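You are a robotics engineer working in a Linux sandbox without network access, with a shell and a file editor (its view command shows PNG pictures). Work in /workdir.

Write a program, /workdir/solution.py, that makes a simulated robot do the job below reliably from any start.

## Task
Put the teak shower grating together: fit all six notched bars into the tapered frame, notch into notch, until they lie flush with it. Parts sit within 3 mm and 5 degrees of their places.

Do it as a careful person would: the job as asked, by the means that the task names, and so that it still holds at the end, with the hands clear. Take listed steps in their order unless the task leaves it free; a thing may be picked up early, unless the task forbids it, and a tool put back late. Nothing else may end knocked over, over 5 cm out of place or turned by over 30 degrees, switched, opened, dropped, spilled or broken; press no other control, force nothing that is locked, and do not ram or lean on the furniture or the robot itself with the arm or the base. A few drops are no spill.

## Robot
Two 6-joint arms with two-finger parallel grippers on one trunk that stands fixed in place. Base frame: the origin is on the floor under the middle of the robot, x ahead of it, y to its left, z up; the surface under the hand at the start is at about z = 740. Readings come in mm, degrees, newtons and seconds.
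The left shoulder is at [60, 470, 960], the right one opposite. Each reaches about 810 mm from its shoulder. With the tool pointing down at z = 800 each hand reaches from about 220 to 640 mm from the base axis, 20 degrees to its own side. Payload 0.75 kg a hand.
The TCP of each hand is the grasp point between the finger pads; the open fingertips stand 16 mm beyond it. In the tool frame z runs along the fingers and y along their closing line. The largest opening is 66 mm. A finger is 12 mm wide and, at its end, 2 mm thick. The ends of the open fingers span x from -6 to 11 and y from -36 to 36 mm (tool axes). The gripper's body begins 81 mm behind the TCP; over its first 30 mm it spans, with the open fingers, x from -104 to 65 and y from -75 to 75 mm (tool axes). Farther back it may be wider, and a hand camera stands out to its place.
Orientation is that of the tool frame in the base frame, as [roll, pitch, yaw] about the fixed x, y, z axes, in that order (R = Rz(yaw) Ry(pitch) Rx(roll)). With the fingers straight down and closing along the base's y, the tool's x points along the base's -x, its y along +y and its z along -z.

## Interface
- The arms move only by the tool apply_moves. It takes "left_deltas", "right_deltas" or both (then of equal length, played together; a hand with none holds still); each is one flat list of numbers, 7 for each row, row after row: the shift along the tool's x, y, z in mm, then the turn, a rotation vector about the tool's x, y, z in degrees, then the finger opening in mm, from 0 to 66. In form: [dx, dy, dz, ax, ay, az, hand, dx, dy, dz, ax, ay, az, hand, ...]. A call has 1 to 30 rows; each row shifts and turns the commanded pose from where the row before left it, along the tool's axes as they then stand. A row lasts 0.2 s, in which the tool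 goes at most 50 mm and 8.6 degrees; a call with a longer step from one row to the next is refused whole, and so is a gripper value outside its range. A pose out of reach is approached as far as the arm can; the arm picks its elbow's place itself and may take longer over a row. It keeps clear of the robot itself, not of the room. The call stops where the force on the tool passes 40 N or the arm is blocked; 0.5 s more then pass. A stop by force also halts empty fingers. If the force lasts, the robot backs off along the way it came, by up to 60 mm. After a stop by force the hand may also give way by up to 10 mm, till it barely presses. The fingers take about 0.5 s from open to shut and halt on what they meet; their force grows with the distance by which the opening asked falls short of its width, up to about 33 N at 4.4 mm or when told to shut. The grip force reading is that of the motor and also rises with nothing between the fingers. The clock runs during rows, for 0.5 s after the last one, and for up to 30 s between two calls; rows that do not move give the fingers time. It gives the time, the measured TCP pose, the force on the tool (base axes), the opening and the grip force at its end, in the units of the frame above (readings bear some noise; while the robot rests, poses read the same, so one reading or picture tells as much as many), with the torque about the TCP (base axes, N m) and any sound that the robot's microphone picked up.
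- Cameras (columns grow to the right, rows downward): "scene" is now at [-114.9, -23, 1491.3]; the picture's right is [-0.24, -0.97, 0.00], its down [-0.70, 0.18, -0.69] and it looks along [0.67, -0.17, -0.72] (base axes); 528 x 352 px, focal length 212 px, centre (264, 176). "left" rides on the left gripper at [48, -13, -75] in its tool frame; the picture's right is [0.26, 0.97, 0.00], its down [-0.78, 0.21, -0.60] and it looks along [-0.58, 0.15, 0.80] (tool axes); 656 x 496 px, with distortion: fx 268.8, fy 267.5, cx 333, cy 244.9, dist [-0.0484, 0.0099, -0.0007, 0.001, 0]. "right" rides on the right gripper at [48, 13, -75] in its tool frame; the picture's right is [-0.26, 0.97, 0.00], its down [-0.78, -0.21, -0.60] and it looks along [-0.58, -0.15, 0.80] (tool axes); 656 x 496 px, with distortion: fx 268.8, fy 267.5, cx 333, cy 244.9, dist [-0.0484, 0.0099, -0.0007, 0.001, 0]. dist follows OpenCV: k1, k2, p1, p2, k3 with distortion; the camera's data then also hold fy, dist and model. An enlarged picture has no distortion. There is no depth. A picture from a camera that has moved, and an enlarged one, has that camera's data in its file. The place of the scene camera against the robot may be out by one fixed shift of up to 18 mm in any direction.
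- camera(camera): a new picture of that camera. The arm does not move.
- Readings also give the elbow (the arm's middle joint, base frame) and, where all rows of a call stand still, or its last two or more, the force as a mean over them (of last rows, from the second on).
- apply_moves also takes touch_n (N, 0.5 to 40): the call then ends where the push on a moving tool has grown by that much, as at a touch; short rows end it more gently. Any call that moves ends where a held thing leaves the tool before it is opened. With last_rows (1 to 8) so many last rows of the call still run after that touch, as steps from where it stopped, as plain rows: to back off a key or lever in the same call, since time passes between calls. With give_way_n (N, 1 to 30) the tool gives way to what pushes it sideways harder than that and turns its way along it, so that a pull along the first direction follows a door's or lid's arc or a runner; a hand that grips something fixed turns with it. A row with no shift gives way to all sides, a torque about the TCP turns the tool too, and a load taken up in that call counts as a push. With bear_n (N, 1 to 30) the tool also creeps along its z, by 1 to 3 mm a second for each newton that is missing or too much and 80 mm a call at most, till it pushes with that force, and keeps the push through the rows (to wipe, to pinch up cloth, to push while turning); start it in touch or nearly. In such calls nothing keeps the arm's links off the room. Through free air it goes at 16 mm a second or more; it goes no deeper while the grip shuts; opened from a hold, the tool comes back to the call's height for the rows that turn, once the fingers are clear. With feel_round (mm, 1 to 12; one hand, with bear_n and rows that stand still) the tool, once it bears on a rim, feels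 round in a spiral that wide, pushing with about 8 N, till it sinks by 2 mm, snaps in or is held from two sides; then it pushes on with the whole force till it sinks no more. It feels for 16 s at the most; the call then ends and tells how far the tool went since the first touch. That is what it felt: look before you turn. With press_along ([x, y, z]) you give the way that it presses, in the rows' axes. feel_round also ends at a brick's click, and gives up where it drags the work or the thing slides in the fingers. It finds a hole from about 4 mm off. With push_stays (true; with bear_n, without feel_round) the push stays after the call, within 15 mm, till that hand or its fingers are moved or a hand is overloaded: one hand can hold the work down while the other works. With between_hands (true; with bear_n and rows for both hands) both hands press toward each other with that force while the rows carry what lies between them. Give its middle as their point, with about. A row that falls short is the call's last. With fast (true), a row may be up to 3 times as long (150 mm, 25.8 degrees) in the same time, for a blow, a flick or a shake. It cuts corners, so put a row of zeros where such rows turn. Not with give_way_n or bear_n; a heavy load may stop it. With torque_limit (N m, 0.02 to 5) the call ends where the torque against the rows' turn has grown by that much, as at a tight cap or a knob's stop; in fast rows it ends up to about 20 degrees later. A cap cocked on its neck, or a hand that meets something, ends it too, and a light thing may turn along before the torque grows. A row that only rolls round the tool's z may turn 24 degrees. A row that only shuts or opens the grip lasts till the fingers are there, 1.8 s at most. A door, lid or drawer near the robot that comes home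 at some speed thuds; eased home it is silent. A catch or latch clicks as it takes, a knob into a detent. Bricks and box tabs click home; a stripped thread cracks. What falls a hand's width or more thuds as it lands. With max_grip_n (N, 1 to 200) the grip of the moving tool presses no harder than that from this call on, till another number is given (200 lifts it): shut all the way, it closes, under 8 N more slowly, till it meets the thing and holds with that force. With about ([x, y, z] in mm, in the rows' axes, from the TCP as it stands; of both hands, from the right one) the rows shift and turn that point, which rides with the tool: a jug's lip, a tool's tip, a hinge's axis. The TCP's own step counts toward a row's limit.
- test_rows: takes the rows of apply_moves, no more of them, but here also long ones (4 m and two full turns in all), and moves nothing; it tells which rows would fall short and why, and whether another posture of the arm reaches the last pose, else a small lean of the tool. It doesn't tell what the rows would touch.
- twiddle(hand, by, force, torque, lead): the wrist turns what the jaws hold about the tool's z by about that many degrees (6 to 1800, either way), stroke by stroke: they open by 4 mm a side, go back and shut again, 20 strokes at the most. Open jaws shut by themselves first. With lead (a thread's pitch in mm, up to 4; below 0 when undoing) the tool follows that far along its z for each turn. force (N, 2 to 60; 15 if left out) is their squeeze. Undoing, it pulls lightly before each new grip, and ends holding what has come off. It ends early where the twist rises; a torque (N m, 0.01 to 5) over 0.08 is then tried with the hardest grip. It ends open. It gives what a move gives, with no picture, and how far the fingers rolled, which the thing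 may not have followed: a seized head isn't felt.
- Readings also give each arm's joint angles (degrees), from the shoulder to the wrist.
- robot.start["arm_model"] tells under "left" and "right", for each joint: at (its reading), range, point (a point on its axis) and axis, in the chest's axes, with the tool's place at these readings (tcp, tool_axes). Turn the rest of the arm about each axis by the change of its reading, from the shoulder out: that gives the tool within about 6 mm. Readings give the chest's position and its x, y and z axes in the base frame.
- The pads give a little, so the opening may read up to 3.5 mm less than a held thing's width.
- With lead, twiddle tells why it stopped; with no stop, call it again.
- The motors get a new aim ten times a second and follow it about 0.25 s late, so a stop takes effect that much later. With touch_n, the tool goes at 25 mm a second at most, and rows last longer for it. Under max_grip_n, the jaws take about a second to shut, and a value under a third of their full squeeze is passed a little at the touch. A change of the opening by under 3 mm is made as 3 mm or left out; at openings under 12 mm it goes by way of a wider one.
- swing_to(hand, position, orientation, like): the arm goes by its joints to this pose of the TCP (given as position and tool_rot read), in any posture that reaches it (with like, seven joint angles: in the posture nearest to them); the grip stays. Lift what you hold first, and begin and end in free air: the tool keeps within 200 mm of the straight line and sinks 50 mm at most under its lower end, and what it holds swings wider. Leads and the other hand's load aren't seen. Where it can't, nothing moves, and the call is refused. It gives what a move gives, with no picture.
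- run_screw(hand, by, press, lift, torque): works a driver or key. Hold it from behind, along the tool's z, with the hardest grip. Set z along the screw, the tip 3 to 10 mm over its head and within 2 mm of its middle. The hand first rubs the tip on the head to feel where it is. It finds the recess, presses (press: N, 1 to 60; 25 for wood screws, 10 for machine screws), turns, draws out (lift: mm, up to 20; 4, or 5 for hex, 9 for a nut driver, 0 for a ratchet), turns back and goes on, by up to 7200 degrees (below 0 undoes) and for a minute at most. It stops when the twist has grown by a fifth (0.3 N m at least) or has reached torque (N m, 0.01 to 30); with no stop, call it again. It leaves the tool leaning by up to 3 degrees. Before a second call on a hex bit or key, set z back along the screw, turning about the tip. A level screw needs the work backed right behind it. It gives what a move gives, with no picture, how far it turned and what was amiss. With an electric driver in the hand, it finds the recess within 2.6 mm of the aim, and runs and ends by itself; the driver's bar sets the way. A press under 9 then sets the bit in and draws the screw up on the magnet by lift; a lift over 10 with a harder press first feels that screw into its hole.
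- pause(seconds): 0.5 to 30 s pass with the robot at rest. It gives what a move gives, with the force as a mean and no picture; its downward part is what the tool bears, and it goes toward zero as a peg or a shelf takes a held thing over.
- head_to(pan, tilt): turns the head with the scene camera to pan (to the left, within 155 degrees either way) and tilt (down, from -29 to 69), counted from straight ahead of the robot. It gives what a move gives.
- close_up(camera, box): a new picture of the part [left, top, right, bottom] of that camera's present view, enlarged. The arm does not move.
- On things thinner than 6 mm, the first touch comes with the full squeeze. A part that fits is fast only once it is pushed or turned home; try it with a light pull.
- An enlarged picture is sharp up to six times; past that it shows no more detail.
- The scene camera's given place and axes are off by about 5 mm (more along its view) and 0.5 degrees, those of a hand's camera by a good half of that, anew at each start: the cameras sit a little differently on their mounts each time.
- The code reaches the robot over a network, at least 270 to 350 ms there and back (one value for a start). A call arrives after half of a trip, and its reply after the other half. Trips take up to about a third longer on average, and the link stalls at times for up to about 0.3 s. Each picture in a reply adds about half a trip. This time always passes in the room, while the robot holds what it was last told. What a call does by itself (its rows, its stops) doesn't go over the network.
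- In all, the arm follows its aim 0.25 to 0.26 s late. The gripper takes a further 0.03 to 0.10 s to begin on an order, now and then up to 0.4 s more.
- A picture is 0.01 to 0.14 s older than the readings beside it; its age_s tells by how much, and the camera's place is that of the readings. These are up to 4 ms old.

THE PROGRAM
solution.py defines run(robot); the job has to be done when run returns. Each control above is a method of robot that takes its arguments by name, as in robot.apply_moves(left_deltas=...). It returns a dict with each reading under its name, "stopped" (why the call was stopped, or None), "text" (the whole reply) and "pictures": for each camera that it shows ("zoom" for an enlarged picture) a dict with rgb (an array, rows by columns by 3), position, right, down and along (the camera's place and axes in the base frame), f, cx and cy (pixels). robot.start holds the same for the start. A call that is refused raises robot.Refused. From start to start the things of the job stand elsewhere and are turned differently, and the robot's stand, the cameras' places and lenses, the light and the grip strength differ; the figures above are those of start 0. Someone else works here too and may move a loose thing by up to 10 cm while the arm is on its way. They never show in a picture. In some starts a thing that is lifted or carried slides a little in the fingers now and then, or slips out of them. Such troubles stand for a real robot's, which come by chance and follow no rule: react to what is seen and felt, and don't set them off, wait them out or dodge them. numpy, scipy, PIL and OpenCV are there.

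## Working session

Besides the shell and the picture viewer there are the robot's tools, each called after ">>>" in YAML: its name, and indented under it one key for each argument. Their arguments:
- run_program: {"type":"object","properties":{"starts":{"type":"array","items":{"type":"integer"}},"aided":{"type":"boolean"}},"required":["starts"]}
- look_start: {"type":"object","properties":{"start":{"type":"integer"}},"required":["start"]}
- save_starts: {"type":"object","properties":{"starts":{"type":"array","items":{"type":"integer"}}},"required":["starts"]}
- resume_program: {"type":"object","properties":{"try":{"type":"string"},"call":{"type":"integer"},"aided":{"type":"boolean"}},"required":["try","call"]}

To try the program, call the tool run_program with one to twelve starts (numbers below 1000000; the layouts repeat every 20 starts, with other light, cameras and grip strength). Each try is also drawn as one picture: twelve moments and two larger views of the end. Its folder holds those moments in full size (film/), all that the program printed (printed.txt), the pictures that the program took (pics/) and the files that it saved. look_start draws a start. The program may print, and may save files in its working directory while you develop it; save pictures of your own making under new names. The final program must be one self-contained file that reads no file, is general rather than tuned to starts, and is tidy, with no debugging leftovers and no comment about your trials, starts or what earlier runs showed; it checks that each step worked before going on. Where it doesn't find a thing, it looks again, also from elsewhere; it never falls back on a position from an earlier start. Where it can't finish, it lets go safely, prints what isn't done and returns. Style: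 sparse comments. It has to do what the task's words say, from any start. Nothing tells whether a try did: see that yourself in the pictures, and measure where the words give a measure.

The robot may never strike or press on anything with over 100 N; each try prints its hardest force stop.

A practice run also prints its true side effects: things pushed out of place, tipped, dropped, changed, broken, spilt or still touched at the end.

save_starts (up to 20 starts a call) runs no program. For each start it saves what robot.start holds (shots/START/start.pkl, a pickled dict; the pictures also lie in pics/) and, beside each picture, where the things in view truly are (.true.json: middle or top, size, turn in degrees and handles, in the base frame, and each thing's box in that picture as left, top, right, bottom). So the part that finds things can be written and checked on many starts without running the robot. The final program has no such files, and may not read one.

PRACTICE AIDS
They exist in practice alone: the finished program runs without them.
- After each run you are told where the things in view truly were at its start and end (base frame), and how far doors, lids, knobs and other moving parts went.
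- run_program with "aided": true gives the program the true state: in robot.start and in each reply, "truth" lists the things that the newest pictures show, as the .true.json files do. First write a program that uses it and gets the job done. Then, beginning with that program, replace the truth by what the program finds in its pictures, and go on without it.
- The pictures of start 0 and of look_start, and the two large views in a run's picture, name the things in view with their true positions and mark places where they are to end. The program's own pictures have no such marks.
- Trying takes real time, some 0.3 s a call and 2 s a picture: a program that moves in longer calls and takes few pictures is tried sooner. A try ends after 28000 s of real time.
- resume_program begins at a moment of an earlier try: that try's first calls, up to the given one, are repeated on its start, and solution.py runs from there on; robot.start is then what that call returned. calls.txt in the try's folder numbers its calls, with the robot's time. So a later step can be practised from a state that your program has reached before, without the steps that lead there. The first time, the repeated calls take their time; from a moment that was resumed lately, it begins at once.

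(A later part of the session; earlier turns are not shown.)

>>> run_program:
  starts: [3]

```text
start 3: the program ran to its end; ended at 246 s after 144 calls; force stops 0; side effects: none; picture: runs/011_start3/film.png
truly, at the start (base frame, mm): notched teak bearer middle [395.0, 135.0, 763.0], turned -90.0 degrees; notched teak bearer middle [405.0, -480.0, 763.0], turned -90.0 degrees; notched teak bearer middle [415.0, 15.0, 763.0], turned -90.0 degrees; long teak cross slat middle [405.0, -540.0, 763.0], turned 0.0 degrees; medium teak cross slat middle [405.0, 75.0, 763.0], turned 180.0 degrees; short teak cross slat middle [405.0, -420.0, 763.0], turned 180.0 degrees; teak grating frame middle [405.0, -200.0, 765.0], turned -90.0 degrees; grating work board middle [405.0, -200.0, 750.0], turned -90.0 degrees
truly, at the end (base frame, mm): notched teak bearer middle [395.0, 135.0, 763.0], turned -90.0 degrees; notched teak bearer middle [405.0, -480.0, 763.0], turned -90.0 degrees; notched teak bearer middle [415.0, 15.0, 763.0], turned -90.0 degrees; long teak cross slat middle [405.0, -580.0, 765.0], turned 0.0 degrees; medium teak cross slat middle [405.0, 75.0, 763.0], turned 180.0 degrees; short teak cross slat middle [405.0, -420.0, 763.0], turned 180.0 degrees
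Again survey [('bea', [10, 214, -15], 0, 0), ('bea', [0, -279, -15], 0
Again survey [('bea', [10, 214, -15], 0, 0), ('bea', [0, -279, -15], 0
Again survey [('bea', [10, 214, -15], 0, 0), ('bea', [0, -279, -15], 0
Again survey [('bea', [10, 215, -15], 0, 0), ('bea', [0, -279, -15], 0
Again the medium slat has been moved
Again survey [('bea', [10, 215, -15], 0, 0), ('bea', [0, -279, -15], 0
Again the medium slat has been moved
Again survey [('bea', [10, 215, -15], 0, 0), ('bea', [0, -279, -15], 0
Again the medium slat has been moved
Again survey [('bea', [10, 215, -15], 0, 0), ('bea', [0, -279, -15], 0
Again the medium slat has been moved
Again survey [('bea', [10, 215, -15], 0, 0), ('bea', [0, -279, -15], 0
calls 144 cpu 68
```

```bash
cd /workdir && ls && ls runs | tail -15 && wc -l src/*.py && cat runs/011_start3/trace.txt | head -120
```

```text
pics
runs
shots
solution.py
src
start0
tmp
008_start8
009_start0
009_start4
009_start8
010_start0
010_start1
010_start2
010_start3
010_start4
010_start5
010_start6
010_start7
010_start8
010_start9
011_start3
  160 src/a_geometry.py
  233 src/b_vision.py
  210 src/c_arm.py
  300 src/d_eyes.py
   45 src/dev.py
  363 src/e_job.py
   19 src/x_survey.py
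   19 src/x_topple.py
 1349 total
   trial bearer 100 0.98 [ 10.26 214.33 -15.03] [0.05 0.01 0.03] 0 False 0 0
   trial bearer 92 0.93 [   0.26 -279.11  -15.02] [-0.05  0.01 -0.05] 0 False 0 0.0
   trial long slat 92 0.95 [   0.19 -338.96  -15.03] [-0.01  0.01  0.04] 0 False 0 0.0
   trial bearer 80 0.86 [ -9.6  334.13 -15.02] [0.01 0.01 0.09] 0 False 0 0.0
   trial short slat 78 0.95 [   0.36 -219.44  -15.02] [-0.02  0.01 -0.  ] 0 False 0 0.0
   trial medium slat 71 0.95 [-13.73 272.48   4.01] [8.29 2.34 0.36] 0 True 0 0.0
Again survey [('bea', [10, 214, -15], 0, 0), ('bea', [0, -279, -15], 0, 0), ('bea', [-10, 334, -15], 0, 0), ('lon', [0, -339, -15], 0, 19), ('med', [-14, 272, 4], 0, 1), ('sho', [0, -219, -15], 0, -11)]
topple long slat right -1.0 17
   touch [ 1.25  0.8  -1.79] [-0.2  0.8 19.4]
   rolled [ -0.39 -27.25   7.74] [-2.5 -1.8  4.4]
   trial long slat 103 0.88 [   0.23 -359.86  -15.04] [-0.02  0.01  0.18] 1 False 0 0
Again survey [('bea', [10, 214, -15], 0, 0), ('bea', [0, -279, -15], 0, 0), ('bea', [-10, 334, -15], 0, 0), ('lon', [0, -360, -15], 1, 30), ('med', [-13, 272, 3], 0, 0), ('sho', [0, -220, -15], 0, -15)]
topple long slat right 1.0 42
   touch [-0.44 -0.72 -1.95] [-1.5 -1.8 13.5]
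   rolled [ 1.53 24.78 11.13] [ 0.8 -0.6  1.4]
   trial long slat 106 0.9 [   0.24 -359.85  -15.04] [-0.02  0.02  0.19] 1 False 0 0
Again survey [('bea', [10, 214, -15], 0, 0), ('bea', [0, -279, -15], 0, 0), ('bea', [-10, 334, -15], 0, 0), ('lon', [0, -360, -15], 1, 33), ('med', [-13, 273, 3], 0, -1), ('sho', [0, -220, -15], 0, -17)]
topple long slat right -1.0 67
   touch [ 1.8  -1.12 -1.59] [-2.4 -1.6 19.4]
   rolled [ -0.35 -26.86   8.45] [-1.2 -0.6  3.9]
Again survey [('bea', [10, 215, -15], 0, 0), ('bea', [0, -279, -15], 0, 0), ('bea', [-10, 334, -15], 0, 0), ('lon', False, 1, 44), ('med', [-12, 273, 2], 0, -4), ('sho', [0, -220, -15], 0, -18)]
topple bearer left 1.0 92
Again the medium slat has been moved
   trial medium slat 70 0.94 [-14.23 272.39   4.77] [8.34 2.46 0.38] 0 True 0 0
   trial long slat 35 0.64 [-26.03 273.13   0.62] [8.95 0.65 0.25] 0 True 36 0.88
Again survey [('bea', [10, 215, -15], 0, 0), ('bea', [0, -279, -15], 0, 0), ('bea', [-10, 334, -15], 0, 0), ('lon', False, 1, 44), ('med', [-14, 272, 5], 0, 0), ('sho', [0, -220, -15], 0, -20)]
topple bearer left -1.0 105
Again the medium slat has been moved
   trial medium slat 71 0.95 [-13.72 272.54   3.99] [8.28 2.31 0.37] 0 True 0 0
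   trial long slat 3 0.64 [-13.71 276.06 -17.48] [ 8.29 -1.77  0.01] 0 True 0 0.88
Again survey [('bea', [10, 215, -15], 0, 0), ('bea', [0, -279, -15], 0, 0), ('bea', [-10, 334, -15], 0, 0), ('lon', False, 1, 44), ('med', [-14, 273, 4], 0, 1), ('sho', [0, -220, -15], 0, -21)]
topple bearer left 1.0 118
Again the medium slat has been moved
   trial medium slat 70 0.94 [-14.37 272.4    4.95] [8.58 2.49 0.37] 0 True 0 0
   trial long slat 36 0.64 [-26.18 273.12   0.75] [8.94 0.71 0.25] 0 True 36 0.88
Again survey [('bea', [10, 215, -15], 0, 0), ('bea', [0, -279, -15], 0, 0), ('bea', [-10, 334, -15], 0, 0), ('lon', False, 1, 44), ('med', [-14, 272, 5], 0, 0), ('sho', [0, -220, -15], 0, -23)]
topple bearer left -1.0 131
Again the medium slat has been moved
   trial medium slat 70 0.94 [-14.28 272.39   4.8 ] [8.34 2.47 0.38] 0 True 0 0
   trial long slat 36 0.64 [-26.2  273.11   0.79] [8.92 0.64 0.25] 0 True 36 0.88
Again survey [('bea', [10, 215, -15], 0, 0), ('bea', [0, -279, -15], 0, 0), ('bea', [-10, 334, -15], 0, 0), ('lon', False, 1, 44), ('med', [-14, 272, 5], 0, 0), ('sho', [0, -220, -15], 0, -24)]
calls 144 cpu 68
```

```bash
cd /workdir && cat src/a_geometry.py src/b_vision.py
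```

```text
"""Fits three bearers and three cross slats into the frame of a teak shower grating.

World axes are the frame's: x toward its narrow end, y to the left, z = 0 at its top.
A bar's axes sit in its middle, x along it and z through whichever face is on top.
Units are mm, degrees and N.
"""
import copy
import itertools

import cv2
import numpy as np
from numpy.linalg import inv, norm
from scipy.spatial import cKDTree

RAD = np.pi / 180
FELT = -26.0
BOARD = np.array([166.0, 391.0])
SIDE = 22.0
PITCH = 50.0
TAPER = 0.25
SLAT_X = {'long slat': -PITCH, 'medium slat': 0.0, 'short slat': PITCH}


class Trouble(Exception):
    """A step did not work; the job goes on from a new look."""


def pose(R=np.eye(3), p=(0, 0, 0)):
    T = np.eye(4)
    T[:3, :3], T[:3, 3] = R, p
    return T


def rotation(vector):
    return cv2.Rodrigues(np.asarray(vector, float) * RAD)[0]


def rotation_vector(R):
    w = np.array([R[2, 1] - R[1, 2], R[0, 2] - R[2, 0], R[1, 0] - R[0, 1]]) / 2
    return w / max(norm(w), 1e-12) * np.arctan2(norm(w), (np.trace(R) - 1) / 2) / RAD


def shifted(x=0.0, y=0.0, z=0.0):
    return pose(p=(x, y, z))


def turned(roll=0.0, pitch=0.0, yaw=0.0):
    return pose(rotation([0, 0, yaw]) @ rotation([0, pitch, 0]) @ rotation([roll, 0, 0]))


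def from_axes(axes, position):
    U, _, V = np.linalg.svd(np.array(axes, float).T)
    return pose(U @ V, position)


def apply(T, points):
    return np.asarray(points, float) @ T[:3, :3].T + T[:3, 3]


def wrap(angle):
    return (angle + 180) % 360 - 180


def bearing(vector):
    return np.arctan2(vector[..., 1], vector[..., 0]) / RAD


class Shape:
    """A union of upright four-sided prisms, with samples along its outer edges."""

    def __init__(self, prisms, step):
        up = np.array([0, 0, 1.0])
        normals, limits, corners, samples = [], [], [], []
        for outline, low, high in prisms:
            q = np.array(outline, float)
            if cv2.contourArea(q.astype(np.float32), True) < 0:
                q = q[::-1]
            e = np.roll(q, -1, 0) - q
            n = np.c_[e[:, 1], -e[:, 0], np.zeros(4)] / norm(e, axis=1)[:, None]
            normals.append(np.r_[n, [up, -up]])
            limits.append(np.r_[(n[:, :2] * q).sum(1), high, -low])
            top, foot = np.c_[q, [high] * 4], np.c_[q, [low] * 4]
            corners.append(np.r_[top, foot])
            for i in range(4):
                for a, b, m in ((top[i - 1], top[i], up), (foot[i - 1], foot[i], -up), (foot[i], top[i], n[i])):
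                    length = norm(b - a)
                    count = max(1, int((length - 2) / step))
                    for t in 1 + (np.arange(count) + 0.5) * (length - 2) / count:
                        samples.append((a + t * (b - a) / length, (b - a) / length, n[i - 1], m))
        self.normals, self.limits, self.corners = np.array(normals), np.array(limits), np.array(corners)
        points, along, a, b = np.array(samples).transpose(1, 0, 2)
        keep = ~np.any([self.holds(points + 0.3 * d) for d in (a - b, b - a, a + b)], axis=0)
        self.points, self.along, self.outward = points[keep], along[keep], (a + b)[keep]

    def rotated(self, T):
        shape = copy.copy(self)
        for name in ('normals', 'corners', 'points', 'along', 'outward'):
            setattr(shape, name, apply(T, getattr(self, name)))
        return shape

    def holds(self, points):
        return (self.normals @ points.T < self.limits[..., None]).all(1).any(0)

    def first_hit(self, origin, rays):
        room = (self.limits - self.normals @ origin)[..., None].astype(np.float32)
        rate = (self.normals @ rays.T).astype(np.float32) + 1e-9
        t = room / rate
        enter, leave = np.where(rate < 0, t, -np.inf).max(1), np.where(rate > 0, t, np.inf).min(1)
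        return np.where((enter < leave) & (enter > 0), enter, np.inf).min(0)


def strip(x0, x1, y0, y1, z0, z1, slope0=0.0, slope1=0.0):
    """A prism between the lines y = y0 + slope0 x and y = y1 + slope1 x."""
    return [(x0, y0 + slope0 * x0), (x1, y0 + slope0 * x1), (x1, y1 + slope1 * x1), (x0, y1 + slope1 * x0)], z0, z1


def teeth(end, gap):
    """The four stretches that three notches leave of a length from -end to end."""
    stops = [-end] + [middle + side * gap for middle in (-PITCH, 0, PITCH) for side in (-1, 1)] + [end]
    return list(zip(stops[::2], stops[1::2]))


def frame_shape():
    outer, inner, back, wide, clear, gap, floor = 116.5, 89.1, 100.9, 129.8, 102.4, 11.2, -11.4
    prisms = []
    for s in (1, -1):
        k = -s * TAPER
        prisms.append(strip(s * inner, s * outer, -wide, wide, FELT, floor, TAPER, -TAPER))
        prisms.append(strip(s * back, s * outer, -wide, wide, floor, 0, TAPER, -TAPER))
        for i, (a, b) in enumerate(teeth(wide, gap)):
            prisms.append(strip(s * inner, s * back, a, b, floor, 0, TAPER * (i == 0), -TAPER * (i == 3)))
        prisms.append(strip(-inner, inner, s * clear, s * wide, FELT, floor, k, k))
        prisms += [strip(a, b, s * clear, s * wide, floor, 0, k, k) for a, b in teeth(inner, gap)]
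        prisms += [strip(x - gap, x + gap, s * 114.3 + k * x, s * wide, floor, 0, 0, k) for x in SLAT_X.values()]
    return Shape(prisms, 3)


def board_shape():
    (x, y), top = BOARD, FELT + 8
    prisms = []
    for s in (1, -1):
        prisms.append(strip(s * x, s * (x + 9), -y - 9, y + 9, FELT, top))
        prisms.append(strip(-x, x, s * y, s * (y + 9), FELT, top))
        prisms.append(strip(s * 117, s * 132, -61, 61, FELT, top))
        prisms.append(strip(-42, 41, s * 130.5, s * 146, FELT, top, -s * TAPER, -s * TAPER))
    return Shape(prisms, 6)


def bar_shape(kind):
    """An upright bar; a slat's narrow side is toward y."""
    w, gap, h = 10.85, 11.25, SIDE / 2
    if kind == 'bearer':
        upper = [strip(a, b, -w, w, -0.3, h) for a, b in teeth(100.3, gap)]
        return Shape(upper + [strip(-88.8, 88.8, -w, w, -h, -0.3)], 2)
    shoulder = 102.2 - TAPER * SLAT_X[kind]
    prisms = [strip(-shoulder - 11.7, shoulder + 11.7, -w, w, 0, h)]
    for i, (a, b) in enumerate(teeth(shoulder, gap)):
        da, db = TAPER * w * (i == 0), TAPER * w * (i == 3)
        prisms.append(([(a - da, -w), (b + db, -w), (b - db, w), (a + da, w)], -h, 0))
    return Shape(prisms, 2)


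class Body:
    """A thing whose pose against its parent is uncertain; all bodies share one covariance."""

    def __init__(self, belief, local, spread, parent=None):
        self.belief, self.local, self.parent = belief, local, parent
        self.index = np.arange(6) + 6 * len(belief.bodies)
        belief.bodies.append(self)
        belief.cov = np.pad(belief.cov, (0, 6))
        self.forget(spread)

    def forget(self, spread):
        self.belief.cov[self.index] = self.belief.cov[:, self.index] = 0
        self.loosen(spread)

    def loosen(self, spread):
        self.belief.cov[self.index, self.index] += np.square(spread)

    def world(self):
        return self.local if self.parent is None else self.parent.world() @ self.local

    def nudge(self, change):
        self.local = self.local @ pose(rotation(change[3:]), change[:3])

    def own_screws(self):
        T = self.world()
        turn = T[:3, :3] * RAD
        return np.block([[T[:3, :3], np.cross(T[:3, 3], turn.T).T], [np.zeros((3, 3)), turn]])

    def screws(self):
        """How the body moves in the world for a change of each unknown."""
        S = np.zeros((6, len(self.belief.cov))) if self.parent is None else self.parent.screws()
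        S[:, self.index] = self.own_screws()
        return S


def woodness(rgb):
    """1 on teak and 0 on felt, in shadow too."""
    warmth = np.log((rgb[..., 0] + 8) / (rgb[..., 2] + 8))
    grey = (warmth > -0.15) & (warmth < 0.35) & (rgb[..., 1] > 80) & (rgb[..., 1] < 240)
    base = np.median(warmth[grey]) if grey.sum() > 200 else 0.15
    return np.clip((warmth - base - 0.08) / 0.35, 0, 1).astype(np.float32)


def sample(image, uv):
    flat = uv.reshape(len(uv), -1, 2).astype(np.float32)
    values = cv2.remap(image, flat[..., 0], flat[..., 1], cv2.INTER_LINEAR, borderMode=cv2.BORDER_REPLICATE)
    return values.reshape(uv.shape[:-1] + image.shape[2:])


class View:
    """A picture without distortion, and the camera that took it."""

    def __init__(self, picture, camera):
        self.camera, self.f = camera, picture['f']
        self.centre = np.array([picture['cx'], picture['cy']]) - 0.5
        self.rgb = cv2.GaussianBlur(picture['rgb'].astype(np.float32), (0, 0), 0.7)
        self.wood = woodness(self.rgb)
        self.size = np.array(self.wood.shape[::-1])
        self.hidden, self.masked = np.zeros_like(self.wood), False

    def depth(self, points):
        return apply(inv(self.camera.world()), points)[..., 2]

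    def pixels(self, points):
        q = apply(inv(self.camera.world()), points)
        return q[..., :2] / np.maximum(q[..., 2:], 1e-3) * self.f + self.centre

    def cover(self, hulls, margin):
        mask = np.zeros(self.wood.shape, np.uint8)
        for points in hulls:
            if self.depth(points).min() > 5:
                cv2.fillConvexPoly(mask, cv2.convexHull(np.round(self.pixels(points)).astype(np.int32)), 1)
        return cv2.dilate(mask, np.ones((2 * margin + 1,) * 2, np.uint8)).astype(np.float32)

    def changes(self, earlier):
        """From 0 to 1, how much each pixel differs from an earlier picture of the same camera."""
        uv = (np.stack(np.meshgrid(*map(np.arange, self.size)), -1) - self.centre) / self.f * earlier.f + earlier.centre
        difference = np.min([norm(self.rgb - sample(earlier.rgb, uv + shift), axis=2)
                             for shift in itertools.product((-0.8, 0, 0.8), repeat=2)], axis=0)
        return np.clip((cv2.morphologyEx(difference, cv2.MORPH_CLOSE, np.ones((3, 3))) - 6) / 10, 0, 1)

    def from_above(self, image, half, height, scale):
        x, y = np.meshgrid(*[np.arange(-h, h + 1e-6, scale) for h in half], indexing='ij')
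        points = np.stack([x, y, np.full(x.shape, height)], -1)
        return sample(image, self.pixels(points)), points


class Sight:
    """The edge samples of one body that a view should show."""

    def __init__(self, view, body, others):
        self.view, self.body = view, body
        T, shape, eye = body.world(), body.shape, view.camera.world()[:3, 3]
        points = apply(T, shape.points + 0.2 * shape.outward)
        uv = view.pixels(points)
        keep = np.flatnonzero((view.depth(points) > 30) & (uv > 3).all(1) & (uv < view.size - 4).all(1))
        keep = keep[view.hidden[tuple(np.round(uv[keep, ::-1]).astype(int).T)] == 0]
        rays = points[keep] - eye
        hit = np.full(len(keep), np.inf)
        for other in {body, *others}:
            back = inv(other.world())
            hit = np.minimum(hit, other.shape.first_hit(apply(back, eye), rays @ back[:3, :3].T))
        ground = eye + rays * ((FELT - eye[2]) / np.minimum(rays[:, 2:], -1e-6))
        on_felt = np.isinf(hit) & (abs(ground[:, :2]) < BOARD).all(1)
        if view.masked:
            on_felt = np.isinf(shape.first_hit(apply(inv(T), eye), rays @ T[:3, :3]))
        in_frame = (abs(ground[:, :2]) < [100, 130]).all(1)
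        self.keep, self.on_felt, self.in_frame = keep[hit > 1], on_felt[hit > 1], in_frame[hit > 1]
        self.place()

    def place(self):
        T, shape, view = self.body.world(), self.body.shape, self.view
        self.points = apply(T, shape.points[self.keep])
        self.uv = view.pixels(self.points)
        along, outward = (view.pixels(self.points + 0.2 * d[self.keep] @ T[:3, :3].T) - self.uv
                          for d in (shape.along, shape.outward))
        self.along = along / (norm(along, axis=1, keepdims=True) + 1e-9)
        across = self.along[:, ::-1] * [-1, 1]
        self.across = across * np.where((across * outward).sum(1, keepdims=True) < 0, -1, 1)
        self.grain = np.hypot(0.3, 0.2 * view.f / view.depth(self.points))

    def jacobian(self):
        slope = np.stack([((self.view.pixels(self.points + d) - self.uv) * self.across).sum(1)
                          for d in np.eye(3) * 0.01], 1) / 0.01
        return np.c_[slope, np.cross(self.points, slope)] @ (self.body.screws() - self.view.camera.screws())

    def profile(self, image, offsets):
        line = self.uv[:, None] + offsets[:, None] * self.across[:, None]
        return sum(sample(image, line + d * self.along[:, None]) for d in (-1.2, 0, 1.2)) / 3

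    def contrast(self, offsets):
        profile = self.profile(self.view.rgb, offsets)
        return norm(profile[:, 2:] - profile[:, :-2], axis=2) / 25

    def outline(self, offsets):
        return self.profile(self.view.wood, offsets - 1) - self.profile(self.view.wood, offsets + 1)

    def search(self, reach):
        """Finds each edge: far off by the change from wood to felt, close by through any contrast."""
        near = reach <= 5
        offsets = np.arange(-7, 7.1, 0.5)
        offset, weight = strongest(self.contrast(offsets), offsets[1:-1], reach)
        weight *= near
        if not near.all():
            offsets = np.arange(-int(reach.max()) - 3, int(reach.max()) + 3.1)
            far_offset, far_weight = strongest(self.outline(offsets) * 2, offsets, reach)
            offset = np.where(near, offset, far_offset)
            weight = np.where(near, weight, far_weight * (far_weight > 0.5) * self.on_felt)
        self.found = self.uv + offset[:, None] * self.across
        self.weight = weight * (sample(self.view.hidden, self.found) == 0)
        self.reach = reach

    def matches(self):
        """For each sample, from 0 to 1, how well the picture bears it out."""
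        if not len(self.keep):
            return np.zeros(0)
        offsets = np.arange(-2.5, 2.6, 0.5)
        offset, weight = strongest(self.contrast(offsets), offsets[1:-1], np.full(len(self.keep), 2.0))
        sharp = np.clip(weight * 2.5, 0, 1) * (abs(offset) < 0.6 + self.grain)
        inside, outside = self.profile(self.view.wood, np.array([-2.0, 2.0])).T
        step = np.clip((inside - outside) * 2.5, 0, 1)
        return np.maximum(step * self.on_felt, sharp * (self.in_frame | ~self.on_felt))


def strongest(strength, offsets, reach):
    """Place and height of the best peak in each row, favouring those near the middle."""
    a, b, c = strength[:, :-2], strength[:, 1:-1], strength[:, 2:]
    distance = offsets[1:-1] / reach[:, None]
    merit = b * (b >= a) * (b >= c) * np.exp(-distance ** 2 / 2) * (abs(distance) < 1.5)
    rows, best = np.arange(len(merit)), merit.argmax(1)
    a, b, c = a[rows, best], b[rows, best], c[rows, best]
    fine = np.clip((a - c) / 2 / np.minimum(a - 2 * b + c, -1e-6), -1, 1) * (offsets[1] - offsets[0])
    return offsets[best + 1] + fine, np.minimum(b, 1) * (merit[rows, best] > 0.12)


class Belief:
    """The poses of all bodies, kept true by fitting their edges to pictures."""

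    def __init__(self):
        self.bodies, self.cov = [], np.zeros((0, 0))

    def save(self):
        return [dict(vars(body)) for body in self.bodies], self.cov.copy()

    def restore(self, saved):
        for body, state in zip(self.bodies, saved[0]):
            vars(body).update(state)
        self.cov = saved[1].copy()

    def nudge(self, change):
        for body in self.bodies:
            body.nudge(change[body.index])

    def fit(self, look, first=None):
        """Fits the sights that look() gives and returns them; first is a change to start from."""
        total = np.zeros(len(self.cov)) if first is None else first.copy()
        self.nudge(total)
        information = prior = inv(self.cov)
        sights, moved = [], np.inf
        for limit in (60, 40, 26, 16, 10, 6.5, 4.5, 3, 2):
            if moved > 3:
                sights, moved = [s for s in look() if len(s.keep)], 0
                for s in sights:
                    J = s.jacobian()
                    s.doubt = 3 * np.sqrt((J @ self.cov * J).sum(1))
            if limit > 6.5 and all(s.doubt.max() < limit * 0.65 for s in sights):
                continue
            for s in sights:
                s.search(np.maximum(np.minimum(s.doubt, limit), 2.5 * s.grain + 1))
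            before, slopes = [s.uv for s in sights], [s.jacobian() for s in sights]
            for _ in range(4):
                information, pull = prior.copy(), -prior @ total
                for s, J in zip(sights, slopes):
                    miss = ((s.found - s.uv) * s.across).sum(1)
                    scale = np.maximum(s.reach / 3, s.grain)
                    weight = s.weight / (1 + (miss / scale) ** 2) ** 2 / scale ** 2 / 6
                    information += J.T @ (J * weight[:, None])
                    pull += J.T @ (weight * miss)
                change = np.linalg.solve(information, pull)
                total += change
                self.nudge(change)
                for s in sights:
                    s.place()
            moved += max((abs(s.uv - uv).max() for s, uv in zip(sights, before)), default=0)
        self.cov = inv((information + information.T) / 2)
        return look()


def agreement(sights):
    matches = np.concatenate([s.matches() for s in sights] + [np.zeros(0)])
    return matches.sum() / (len(matches) + 5)
```

```bash
cd /workdir && cat src/c_arm.py src/d_eyes.py
```

```text
DOWN = pose(np.diag([-1.0, 1, -1]))
JOINTS = [0, 1, 3, 4, 5, 6]
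STIFFNESS = np.array([4900.0, 4900, 3500, 1700, 1700, 1700])
LAG = np.array([[-0.18, -0.3, -0.35, -0.2, -0.15, -0.25], [0.18, 1.9, 0.6, 0.2, 0.4, 0.25]])
# Finger corners in tool axes, y counted outward from the pad.
BLADE = np.array([(9.3, 0, 14.4), (-0.8, 0, 14.4), (-16.5, 4.3, -30), (9.3, 2.3, 14.4), (15.2, 15.1, -15),
                  (-30, 7, -68), (-30, 32, -68), (20, 27, -40), (20, 4, -50)])
KNUCKLE = np.array([(x, y, z) for x, z in ((20, -34), (28, -40), (31, -48), (15, -66)) for y in (5, 28)])
CUBE = np.array(list(itertools.product((-1, 1), repeat=3)))


class FingerSight(Sight):
    """The dark outline of a hand's own fingers, which tells how its camera is mounted."""

    def __init__(self, view, arm):
        self.view, self.body = view, arm
        self.keep = np.arange(len(arm.shape.points))
        self.on_felt = self.keep >= 0
        self.place()

    def outline(self, offsets):
        inside, outside = (self.profile(self.view.rgb, offsets + d).max(2) + 10 for d in (-1.5, 1.5))
        return np.log(outside / inside) / 2


class FingerEdges:
    def __init__(self, fingers):
        t = np.linspace(0.1, 0.9, 24)[:, None]
        lines = [(f[a], f[b], out) for f in fingers[:2] for a, b, out in ((1, 2, f[2] - f[4]), (3, 4, f[4] - f[2]))]
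        self.points = np.concatenate([a + t * (b - a) for a, b, _ in lines])
        self.along = np.repeat([(b - a) / norm(b - a) for a, b, _ in lines], len(t), 0)
        self.outward = np.repeat([out / norm(out) for _, _, out in lines], len(t), 0)


class Arm(Body):
    """One arm; its unknowns are the errors of its joint readings."""

    def __init__(self, belief, robot, name, base):
        start = robot.start
        model, chest = start['arm_model'][name], np.array(start['chest position'])
        self.robot, self.name = robot, name
        self.zero = self.q = self.looked_at = np.array(model['at'])[JOINTS]
        self.pivots = np.array(model['point'])[JOINTS] + chest
        self.axes = np.array(model['axis'])[JOINTS]
        self.axes /= norm(self.axes, axis=1, keepdims=True)
        self.tool = from_axes(model['tool_axes'], model['tcp'] + chest)
        self.errors = np.zeros(6)
        super().__init__(belief, self.tool, [0.8, 0.8, 1.0, 2.2, 2.2, 2.0], base)
        self.read(start)
        self.mount = inv(self.kinematics(self.q)[0]) @ camera_pose(start['pictures'][name])
        self.command, self.opening, self.lag = self.q, 66.0, LAG.copy()
        # Rows count from the commanded pose, so it is set to a known one.
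        self.read(robot.swing_to(hand=name, position=start[name + '_position'], orientation=start[name + '_tool_rot'],
                                 like=start[name + '_joint angles']))
        self.camera = Body(belief, self.mount, [3, 3, 3, 0.35, 0.35, 0.35], self)
        self.held, self.finger_fits, self.push = None, 0, np.zeros(3)

    def kinematics(self, q):
        """The tool's pose in base axes, and each joint's axis and pivot."""
        T, axes, pivots = np.eye(4), [], []
        for axis, pivot, angle in zip(self.axes, self.pivots, q - self.zero):
            axes.append(T[:3, :3] @ axis)
            pivots.append(T[:3, :3] @ pivot + T[:3, 3])
            R = rotation(axis * angle)
            T = T @ pose(R, pivot - R @ pivot)
        return T @ self.tool, np.array(axes), np.array(pivots)

    def joints_for(self, goal, q):
        for _ in range(40):
            T, axes, pivots = self.kinematics(q)
            miss = np.r_[goal[:3, 3] - T[:3, 3], rotation_vector(goal[:3, :3] @ T[:3, :3].T)]
            if abs(miss).max() < 1e-3:
                break
            J = np.c_[np.cross(axes, T[:3, 3] - pivots) * RAD, axes].T
            step = np.linalg.solve(J.T @ J + 0.01 * np.eye(6), J.T @ miss)
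            q = q + step * min(1, 10 / abs(step).max())
        return q

    def nudge(self, change):
        self.errors = self.errors + change
        self.local = self.kinematics(self.q + self.errors)[0]

    def own_screws(self):
        _, axes, pivots = self.kinematics(self.q + self.errors)
        base = self.parent.world()
        axes = axes @ base[:3, :3].T * RAD
        return np.c_[np.cross(apply(base, pivots), axes), axes].T

    def locate(self, tool):
        self.q = self.joints_for(tool, self.q)
        self.nudge(0)

    def read(self, reply):
        self.q = np.array(reply[self.name + '_joint angles'])[JOINTS]
        self.locate(shifted(*reply[self.name + '_position']) @ turned(*reply[self.name + '_tool_rot']))
        self.gap, self.force = reply[self.name + '_finger_gap'], np.array(reply[self.name + '_ft_force'])

    def fingers(self):
        return [(part + [0, self.gap / 2, 0]) * [1, side, 1] for part in (BLADE, KNUCKLE) for side in (1, -1)]

    def hulls(self):
        """Point sets whose hulls cover the arm in the scene camera's picture."""
        hand = self.fingers() + [CUBE * [85, 75, 40] + [-20, 0, -121], CUBE * 28 + self.mount[:3, 3] + [5, 0, -15]]
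        pivots = apply(self.parent.world(), self.kinematics(self.q + self.errors)[2])
        links = [np.r_[pivots[i] + CUBE * 40, pivots[j] + CUBE * 40] for i, j in ((1, 2), (2, 4), (4, 5))]
        return [apply(self.world(), points) for points in hand] + links

    def posture(self, T):
        """How far the wrist is from the shoulder, its bearing, and how far the hand is turned from that."""
        wrist = T[..., :3, 3] - 200 * T[..., :3, 2] - apply(self.parent.world(), self.pivots[1])
        azimuth = bearing(wrist)
        return norm(wrist, axis=-1), azimuth, wrap(bearing(-T[..., :3, 0]) - azimuth)

    def strain(self, T):
        """A cost of the tool pose; infinite where the arm should not go."""
        distance, _, twist = self.posture(T)
        cost = (np.maximum(distance - 540, 0) / 25) ** 2 + (twist / 140) ** 4
        return np.where((distance < 586) & (distance > 230) & (abs(twist) < 160), cost, np.inf)

    def path(self, start, goal, pace):
        (_, a0, t0), (_, a1, t1) = self.posture(start), self.posture(goal)
        swing = t1 - t0 + wrap(a1 - a0)
        tilt = rotation_vector(rotation([0, 0, -swing]) @ goal[:3, :3] @ start[:3, :3].T)
        shift = goal[:3, 3] - start[:3, 3]
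        count = int(max(norm(shift) / pace, (abs(swing) + norm(tilt)) / min(7, pace / 2))) + 1
        return [pose(rotation([0, 0, swing * t]) @ rotation(tilt * t) @ start[:3, :3], start[:3, 3] + shift * t)
                for t in np.arange(1, count + 1) / count]

    def play(self, commands):
        """Sends joint commands as rows."""
        rows, T = [], self.kinematics(self.command)[0]
        for command in commands:
            goal = self.kinematics(command)[0]
            step = inv(T) @ goal
            turn = rotation_vector(step[:3, :3])
            count = int(max(norm(step[:3, 3]) / 49, norm(turn) / 8.4)) + 1
            rows += [[*rotation(turn * -i / count) @ step[:3, 3] / count, *turn / count, self.opening]
                     for i in range(count)]
            T = goal
        for i in range(0, len(rows), 30):
            reply = self.robot.apply_moves(**{self.name + '_deltas': np.ravel(rows[i:i + 30]).tolist()})
            self.read(reply)
            if reply['stopped']:
                self.command = self.q
                raise Trouble('the %s arm was stopped' % self.name)
        self.command = commands[-1]

    def plan(self, start, q, lag, goals, pace):
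        """Joint angles along the way, and how far each joint will trail its command there."""
        steps, to_base = [], inv(self.parent.world())
        for goal in goals:
            if self.posture(goal)[0] > 600:
                raise Trouble('a place is out of reach')
            for T in self.path(start, goal, pace):
                new = self.joints_for(to_base @ T, q + self.errors) - self.errors
                lag = np.clip(lag - (new - q) * (self.lag[1] - self.lag[0]) / 0.07, *self.lag)
                steps.append((new, lag))
                q = new
            start = goal
        self.aim = start, q, lag
        return steps

    def move(self, *goals, pace=35):
        """Moves through free air, then slackens the joints so that they don't creep."""
        before = self.q
        steps = self.plan(self.world(), self.q, np.clip(self.q - self.command, *self.lag), goals, pace)
        commands = [q - lag for q, lag in steps]
        q, lag = steps[-1]
        self.push = np.zeros(3)
        self.play(commands + commands[-1:])
        trailed = self.q - commands[-1]
        for edge in self.lag:
            learn = (lag == edge) & (abs(q - before) > 0.1)
            edge += learn * np.clip(trailed - edge, -0.5, 0.5) * 0.4
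        self.lag = np.sort(np.clip(self.lag, LAG - 0.8, LAG + 0.8), axis=0) + [[-0.001], [0.001]]
        self.play([self.q - self.lag.mean(0)])
        self.aim = self.world(), self.q, self.lag.mean(0)

    def press(self, goals, force, pace=2.0, rows=2):
        """Goes on from the last aim in touch, leaning on the work with this force."""
        steps = self.plan(*self.aim, goals, pace)
        steps += [self.aim[1:]] * (rows if goals else rows + 1)
        S = self.own_screws() / RAD
        give = (S[:3] + np.cross(S[3:].T, self.world()[:3, 3]).T).T / STIFFNESS[:, None]
        pushes = [self.push + (force - self.push) * min(1, (i + 1) / 2) for i in range(len(steps))]
        self.push = np.array(force, float)
        self.play([q - lag + give @ push for (q, lag), push in zip(steps, pushes)])

    def holding(self, T):
        """The tool's pose that brings the held bar to this pose."""
        return T @ inv(self.held.local)

    def miss(self, goal):
        step = inv(goal) @ self.world()
        return max(norm(step[:3, 3]), 4 * norm(rotation_vector(step[:3, :3])))

    def settle(self, goal, within=1.5, tries=3):
        for _ in range(tries):
            if self.miss(goal) > within:
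                self.move(goal, pace=12)

    def set_opening(self, opening, rows=3):
        self.opening = float(opening)
        self.play([self.command] * rows)


def camera_pose(picture):
    return from_axes([picture['right'], picture['down'], picture['along']], picture['position'])


LYING = shifted(z=FELT + SIDE / 2)
FLUSH = shifted(z=-SIDE / 2)
# How far a pose may be out: along x, y, z and about them.
HEAD_SPREAD = [8, 8, 8, 0.4, 0.4, 0.4]
RESTING = np.array([1, 1, 0.2, 0.15, 0.05, 0.5])
SEATED = np.array([0.2, 0.2, 0.1, 0.1, 0.03, 0.06])
UNSETTLED = np.array([1.5, 1, 1.5, 1.5, 0.8, 0.5])
ON_FELT = np.array([5, 2.5, 0.2, 0.1, 0.05, 1.5])
ON_PILE = np.array([7, 5, 6, 6, 4, 2])


class Bar(Body):
    """A bar; its shape is rolled by quarter turns and swung end for end within its axes."""

    def __init__(self, belief, kind):
        super().__init__(belief, LYING, RESTING)
        self.kind, self.found, self.seated, self.failures = kind, False, False, 0
        shape = bar_shape(kind)
        self.shapes = [[shape.rotated(turned(roll=90 * k) @ turned(yaw=yaw)) for yaw in (0, 180)] for k in range(4)]
        self.length = 2 * shape.corners[..., 0].max()
        self.set_roll(0)

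    def set_roll(self, roll):
        self.roll, self.rolls, self.mitre = roll, np.zeros(4), 0.0

    @property
    def shape(self):
        return self.shapes[self.roll][int(self.mitre < 0)]

    def slots(self):
        if self.kind == 'bearer':
            return [shifted(y=y) @ turned(yaw=yaw) @ FLUSH for y in (0, PITCH, -PITCH) for yaw in (0, 180)]
        return [shifted(x=SLAT_X[self.kind]) @ turned(yaw=90 if self.mitre < 0 else -90) @ FLUSH]

    def box(self, margin=0.0):
        return apply(self.world(), CUBE * (np.array([self.length, SIDE, SIDE]) / 2 + margin))

    def core(self):
        return apply(self.world(), np.linspace(-1, 1, 41)[:, None] * [self.length / 2, 0, 0])

    def flat(self):
        return self.box()[:, 2].max() < FELT + SIDE + 2.5

    def distance_to(self, T):
        ends = [(-100, 0, 0), (100, 0, 0), (0, SIDE / 2, 0), (0, -SIDE / 2, 0)]
        return norm(apply(self.world(), ends) - apply(T, ends), axis=1).max()

    def stir(self):
        if self.parent is None and not self.seated:
            self.loosen([0.8, 0.8, 0, 0, 0, 0.4])

    def check_seat(self):
        slot = min(self.slots(), key=self.distance_to)
        self.seated = self.found and self.roll == 0 and self.distance_to(slot) < 2
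        if self.seated:
            self.local = slot
            self.forget(SEATED)


class Eyes:
    """Takes the pictures and keeps the belief about frame, bars, cameras and arms."""

    def __init__(self, robot):
        self.robot, self.belief = robot, Belief()
        self.frame = Body(self.belief, np.eye(4), [0.01] * 3 + [0.001] * 3)
        self.board = Body(self.belief, np.eye(4), [0.01] * 6)
        self.frame.shape, self.board.shape = frame_shape(), board_shape()
        self.base = Body(self.belief, shifted(-500, 0, -778), [15, 15, 8, 0.1, 0.1, 2])
        self.head = Body(self.belief, camera_pose(robot.start['pictures']['scene']), HEAD_SPREAD, self.base)
        self.left, self.right = (Arm(self.belief, robot, name, self.base) for name in ('left', 'right'))
        self.bars = [Bar(self.belief, kind) for kind in ['bearer'] * 3 + list(SLAT_X)]
        self.random = np.random.default_rng(0)
        self.whole = self.earlier = None
        self.seen = []

    def things(self):
        return [self.frame] + [bar for bar in self.bars if bar.found]

    def sights(self, views, bodies=None):
        things = self.things()
        return [Sight(view, body, things + [self.board]) for view in views for body in bodies or things]

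    def scene_view(self, points):
        whole = View(self.whole, self.head)
        uv = whole.pixels(points)
        size = whole.size * np.clip((np.ptp(uv, axis=0) / whole.size).max(), 1 / 6, 1)
        low = np.clip((uv.min(0) + uv.max(0) - size) / 2, 0, whole.size - size)
        box = np.r_[low, low + size].round().astype(int).tolist()
        view = View(self.robot.close_up(camera='scene', box=box)['pictures']['zoom'], self.head)
        view.hidden = view.cover(self.left.hulls() + self.right.hulls(), 2)
        self.head.loosen([0.1] * 3 + [0.01] * 3)
        return view

    def frame_view(self):
        return self.scene_view(CUBE * [120, 150, 22])

    def board_view(self):
        return self.scene_view(CUBE * np.r_[BOARD + 15, 15] + [0, 0, FELT + 15])

    def hand_view(self, arm):
        height, width = self.robot.start['pictures'][arm.name]['rgb'].shape[:2]
        picture = self.robot.close_up(camera=arm.name, box=[0, 0, width, height])['pictures']['zoom']
        arm.locate(camera_pose(picture) @ inv(arm.mount))
        arm.loosen(0.06 + 0.003 * norm(arm.q - arm.looked_at))
        arm.looked_at = arm.q
        view = View(picture, arm.camera)
        if arm.gap > 30 and arm.finger_fits < 3:
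            arm.shape = FingerEdges(arm.fingers())
            self.belief.fit(lambda: [FingerSight(view, arm)])
            arm.finger_fits += 1
        view.hidden = view.cover([apply(arm.world(), part) for part in arm.fingers()], 3)
        return view

    def fit(self, views, vital, enough=0.7, tries=1):
        """Fits everything to the views; tells whether the vital bodies were seen well enough."""
        saved, best = self.belief.save(), (-1, None, None)
        for attempt in range(tries):
            first = np.linalg.cholesky(self.belief.cov) @ self.random.normal(size=len(self.belief.cov))
            sights = self.belief.fit(lambda: self.sights(views), first if attempt else None)
            score = min(agreement([s for s in sights if s.body in group]) for group in vital)
            best = max(best, (score, self.belief.save(), sights), key=lambda entry: entry[0])
            self.belief.restore(saved)
            if score > enough + 0.08:
                break
        score, state, self.seen = best
        if score > enough:
            self.belief.restore(state)
            for bar in self.bars:
                if bar.found and not bar.seated and self.agreement(bar) > 0.6:
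                    self.weigh_turns(views, bar)
            self.seen = self.sights(views)
        return score > enough

    def agreement(self, body):
        return agreement([s for s in self.seen if s.body is body])

    def support(self, views, bar, part=lambda shape: 1):
        return sum(np.sum((s.matches() - 0.6) * (part(bar.shape) + np.zeros(len(bar.shape.points)))[s.keep])
                   for s in self.sights(views, [bar]))

    def weigh_turns(self, views, bar):
        """Gathers evidence on which face of a bar is up, and on which side of a slat is the narrow one."""
        roll, mitre, votes = bar.roll, bar.mitre, []
        for bar.roll in range(4):
            bar.rolls = bar.rolls + np.eye(4)[bar.roll] * self.support(views, bar)
        bar.roll = int(bar.rolls.argmax())
        if bar.kind != 'bearer':
            upright = bar.shapes[0][0]
            shoulder = (abs(upright.points[:, 0]) > bar.length / 2 - 16) & (upright.points[:, 2] < -0.5) & \
                       (abs(upright.along[:, 0]) < 0.9)
            for bar.mitre in (1, -1):
                votes.append(self.support(views, bar, lambda shape: shoulder))
            bar.mitre = mitre * (bar.roll == roll) + votes[0] - votes[1]

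    def find_frame(self):
        """Matches the frame's outline to the scene, turning the head if need be."""
        pan, tilt = self.robot.start['head pan, tilt']
        for turn in (0, 20, -20, 0):
            if self.whole is not None:
                self.robot.head_to(pan=pan + turn, tilt=tilt + 4)
            self.whole = self.robot.camera(camera='scene')['pictures']['scene']
            self.base.local, self.head.local = shifted(-500, 0, -778), camera_pose(self.whole)
            self.base.forget([15, 15, 8, 0.1, 0.1, 2])
            self.head.forget(HEAD_SPREAD)
            view = View(self.whole, self.head)
            wood, points = view.from_above(view.wood, (400, 700), FELT / 2, 4)
            _, (i, j), yaw = max(best_place(cv2.filter2D(wood, -1, frame_pattern(yaw)), yaw)
                                 for yaw in range(0, 360, 4))
            self.base.local = inv(shifted(*points[i, j, :2]) @ turned(yaw=yaw)) @ self.base.local
            if self.fit([self.frame_view()], [[self.frame]], tries=4):
                return
        raise Trouble('the frame was not found')

    def survey(self):
        """Checks that each bar is where it was, and searches for those that are not."""
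        view = self.board_view()
        for bar in self.bars:
            bar.stir()
        if not self.fit([view], [[self.frame]], 0.55):
            raise Trouble('the frame is not in view')
        for sight in self.seen[1:]:
            if not sight.body.seated and len(sight.keep) > 60 and agreement([sight]) < 0.68:
                sight.body.found = False
        self.search(view, self.earlier)
        if all(bar.found for bar in self.bars):
            self.earlier = view

    def search(self, view, earlier=None):
        """Looks for lost bars in the wood that is not accounted for, or that has changed."""
        for _ in range(3):
            lost = [bar for bar in self.bars if not bar.found]
            if not lost:
                return
            known = [apply(thing.world(), corners) for thing in self.things() for corners in thing.shape.corners]
            strange = 1 - view.cover(known, 0)
            if earlier is not None:
                strange = np.maximum(strange, view.changes(earlier))
            unknown = copy.copy(view)
            unknown.wood, unknown.masked = view.wood * strange * (1 - view.hidden), True
            glow, points = view.from_above((view.rgb[..., 0] - view.rgb[..., 2]) * unknown.wood, BOARD + 60, -4, 2)
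            trials = []
            for T in ridges(glow, points, len(lost) + 2):
                close = self.scene_view(apply(T, CUBE * [160, 35, 25]))
                for bar in {bar.kind: bar for bar in lost}.values():
                    trials += self.try_places(unknown, close, bar, centred(glow, points, T, bar.length))
            if not self.accept(trials, lost):
                return

    def try_places(self, view, close, bar, top):
        """Fits a bar to a stripe: as lying on the felt, and if that is poor, as lying on other things."""
        eye, trials = view.camera.world()[:3, 3], []
        for height, spread in ((0, ON_FELT), (6, ON_PILE), (16, ON_PILE), (27, ON_PILE)):
            saved = self.belief.save()
            bar.local = shifted(*(eye - top[:3, 3]) / (eye[2] - top[2, 3]) * height) @ top @ FLUSH
            bar.forget(spread)
            bar.set_roll(0)
            self.belief.fit(lambda: self.sights([view], [bar]))
            for _ in range(2):
                own = self.belief.cov[np.ix_(bar.index, bar.index)]
                bar.forget(np.minimum(spread, 2 * np.sqrt(np.diag(own)) + 0.2 * spread))
                sight, = self.belief.fit(lambda: self.sights([close], [bar]))
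                bar.rolls = np.zeros(4)
                self.weigh_turns([close], bar)
            sight, = self.sights([close], [bar])
            matches, lengthwise = sight.matches(), abs(bar.shape.along[sight.keep, 0]) > 0.9
            score = min(matches[part].sum() / (part.sum() + 3) for part in (lengthwise, ~lengthwise))
            merit = np.sum((matches - 0.6) * np.where(lengthwise, 0.4, 1)) - 8 * (height > 0)
            trials.append((merit, score, bar.kind, bar.local, bar.roll, bar.mitre, height > 0))
            self.belief.restore(saved)
            if score > 0.85:
                break
        return trials

    def accept(self, trials, lost):
        for merit, score, kind, T, roll, mitre, piled in sorted(trials, key=lambda trial: -trial[0]):
            bar = next((bar for bar in lost if bar.kind == kind and not bar.found), None)
            if bar is None or score < 0.62:
                continue
            core = apply(T, np.linspace(-1, 1, 41)[:, None] * [bar.length / 2, 0, 0])
            clash = sum((abs(apply(inv(other.world()), core)) < [other.length / 2, 14, 9]).all(1).sum()
                        for other in self.bars if other.found)
            eye = self.head.world()[:3, 3]
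            hidden = sum(np.isfinite(other.shape.first_hit(apply(inv(other.world()), eye), (core - eye) @ other.world()[:3, :3])).mean()
                         for other in lost if other.found)
            print('   trial', kind, round(merit), round(score, 2), T[:3, 3], rotation_vector(T[:3, :3]), roll, piled, clash, round(hidden, 2))
            if clash < 12 and hidden < 0.6:
                bar.local, bar.found = T, True
                bar.set_roll(roll)
                bar.mitre = mitre
                bar.forget(ON_PILE * 0.4 if piled else RESTING)
        return any(bar.found for bar in lost)


def grid(half, scale, yaw):
    x, y = np.mgrid[-half:half + 1, -half:half + 1] * scale
    c, s = np.cos(yaw * RAD), np.sin(yaw * RAD)
    return c * x + s * y, c * y - s * x


def even(mask):
    return (mask / mask.sum()).astype(np.float32)


def best_place(score, yaw):
    return score.max(), np.unravel_index(score.argmax(), score.shape), yaw


def frame_pattern(yaw):
    x, y = grid(56, 4, yaw)
    out = np.maximum(abs(x) - 103, abs(y) - 116 + TAPER * x)
    return even(abs(out) < 13) - even((out < -20) & (out > -45)) / 2 - even((out > 22) & (out < 42)) / 2


def ridges(glow, points, count):
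    """Poses of the brightest bar-wide stripes in a picture from above."""
    yaws, scores = range(0, 180, 3), []
    for yaw in yaws:
        u, v = grid(52, 2, yaw)
        core, left, right = (even((abs(u) < 95) & (abs(v - at) < wide)) for at, wide in ((0, 10), (15, 3), (-15, 3)))
        scores.append(np.minimum(*(cv2.filter2D(glow, -1, core - flank) for flank in (left, right))))
    scores = np.array(scores)
    score, poses = scores.max(0) * (abs(points[..., :2]) < BOARD + [0, 10]).all(2), []
    while len(poses) < count and score.max() > 4:
        _, (i, j), _ = best_place(score, 0)
        poses.append(shifted(*points[i, j]) @ turned(yaw=yaws[scores[:, i, j].argmax()]))
        u, v, _ = np.moveaxis(apply(inv(poses[-1]), points), -1, 0)
        score[(abs(u) < 150) & (abs(v) < 20)] = 0
    return poses


def centred(glow, points, T, length):
    """Slides the pose along its stripe till a bar of this length covers the stripe best."""
    u, v, _ = np.moveaxis(apply(inv(T), points), -1, 0)
    u, glow = u[abs(v) < 8], glow[abs(v) < 8]
    slides = np.arange(-50, 51, 2)
    beyond = abs(u - slides[:, None]) - length / 2
    step = (glow * (abs(beyond) < 24) * -np.sign(beyond)).sum(1)
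    return T @ shifted(x=slides[step.argmax()])
```

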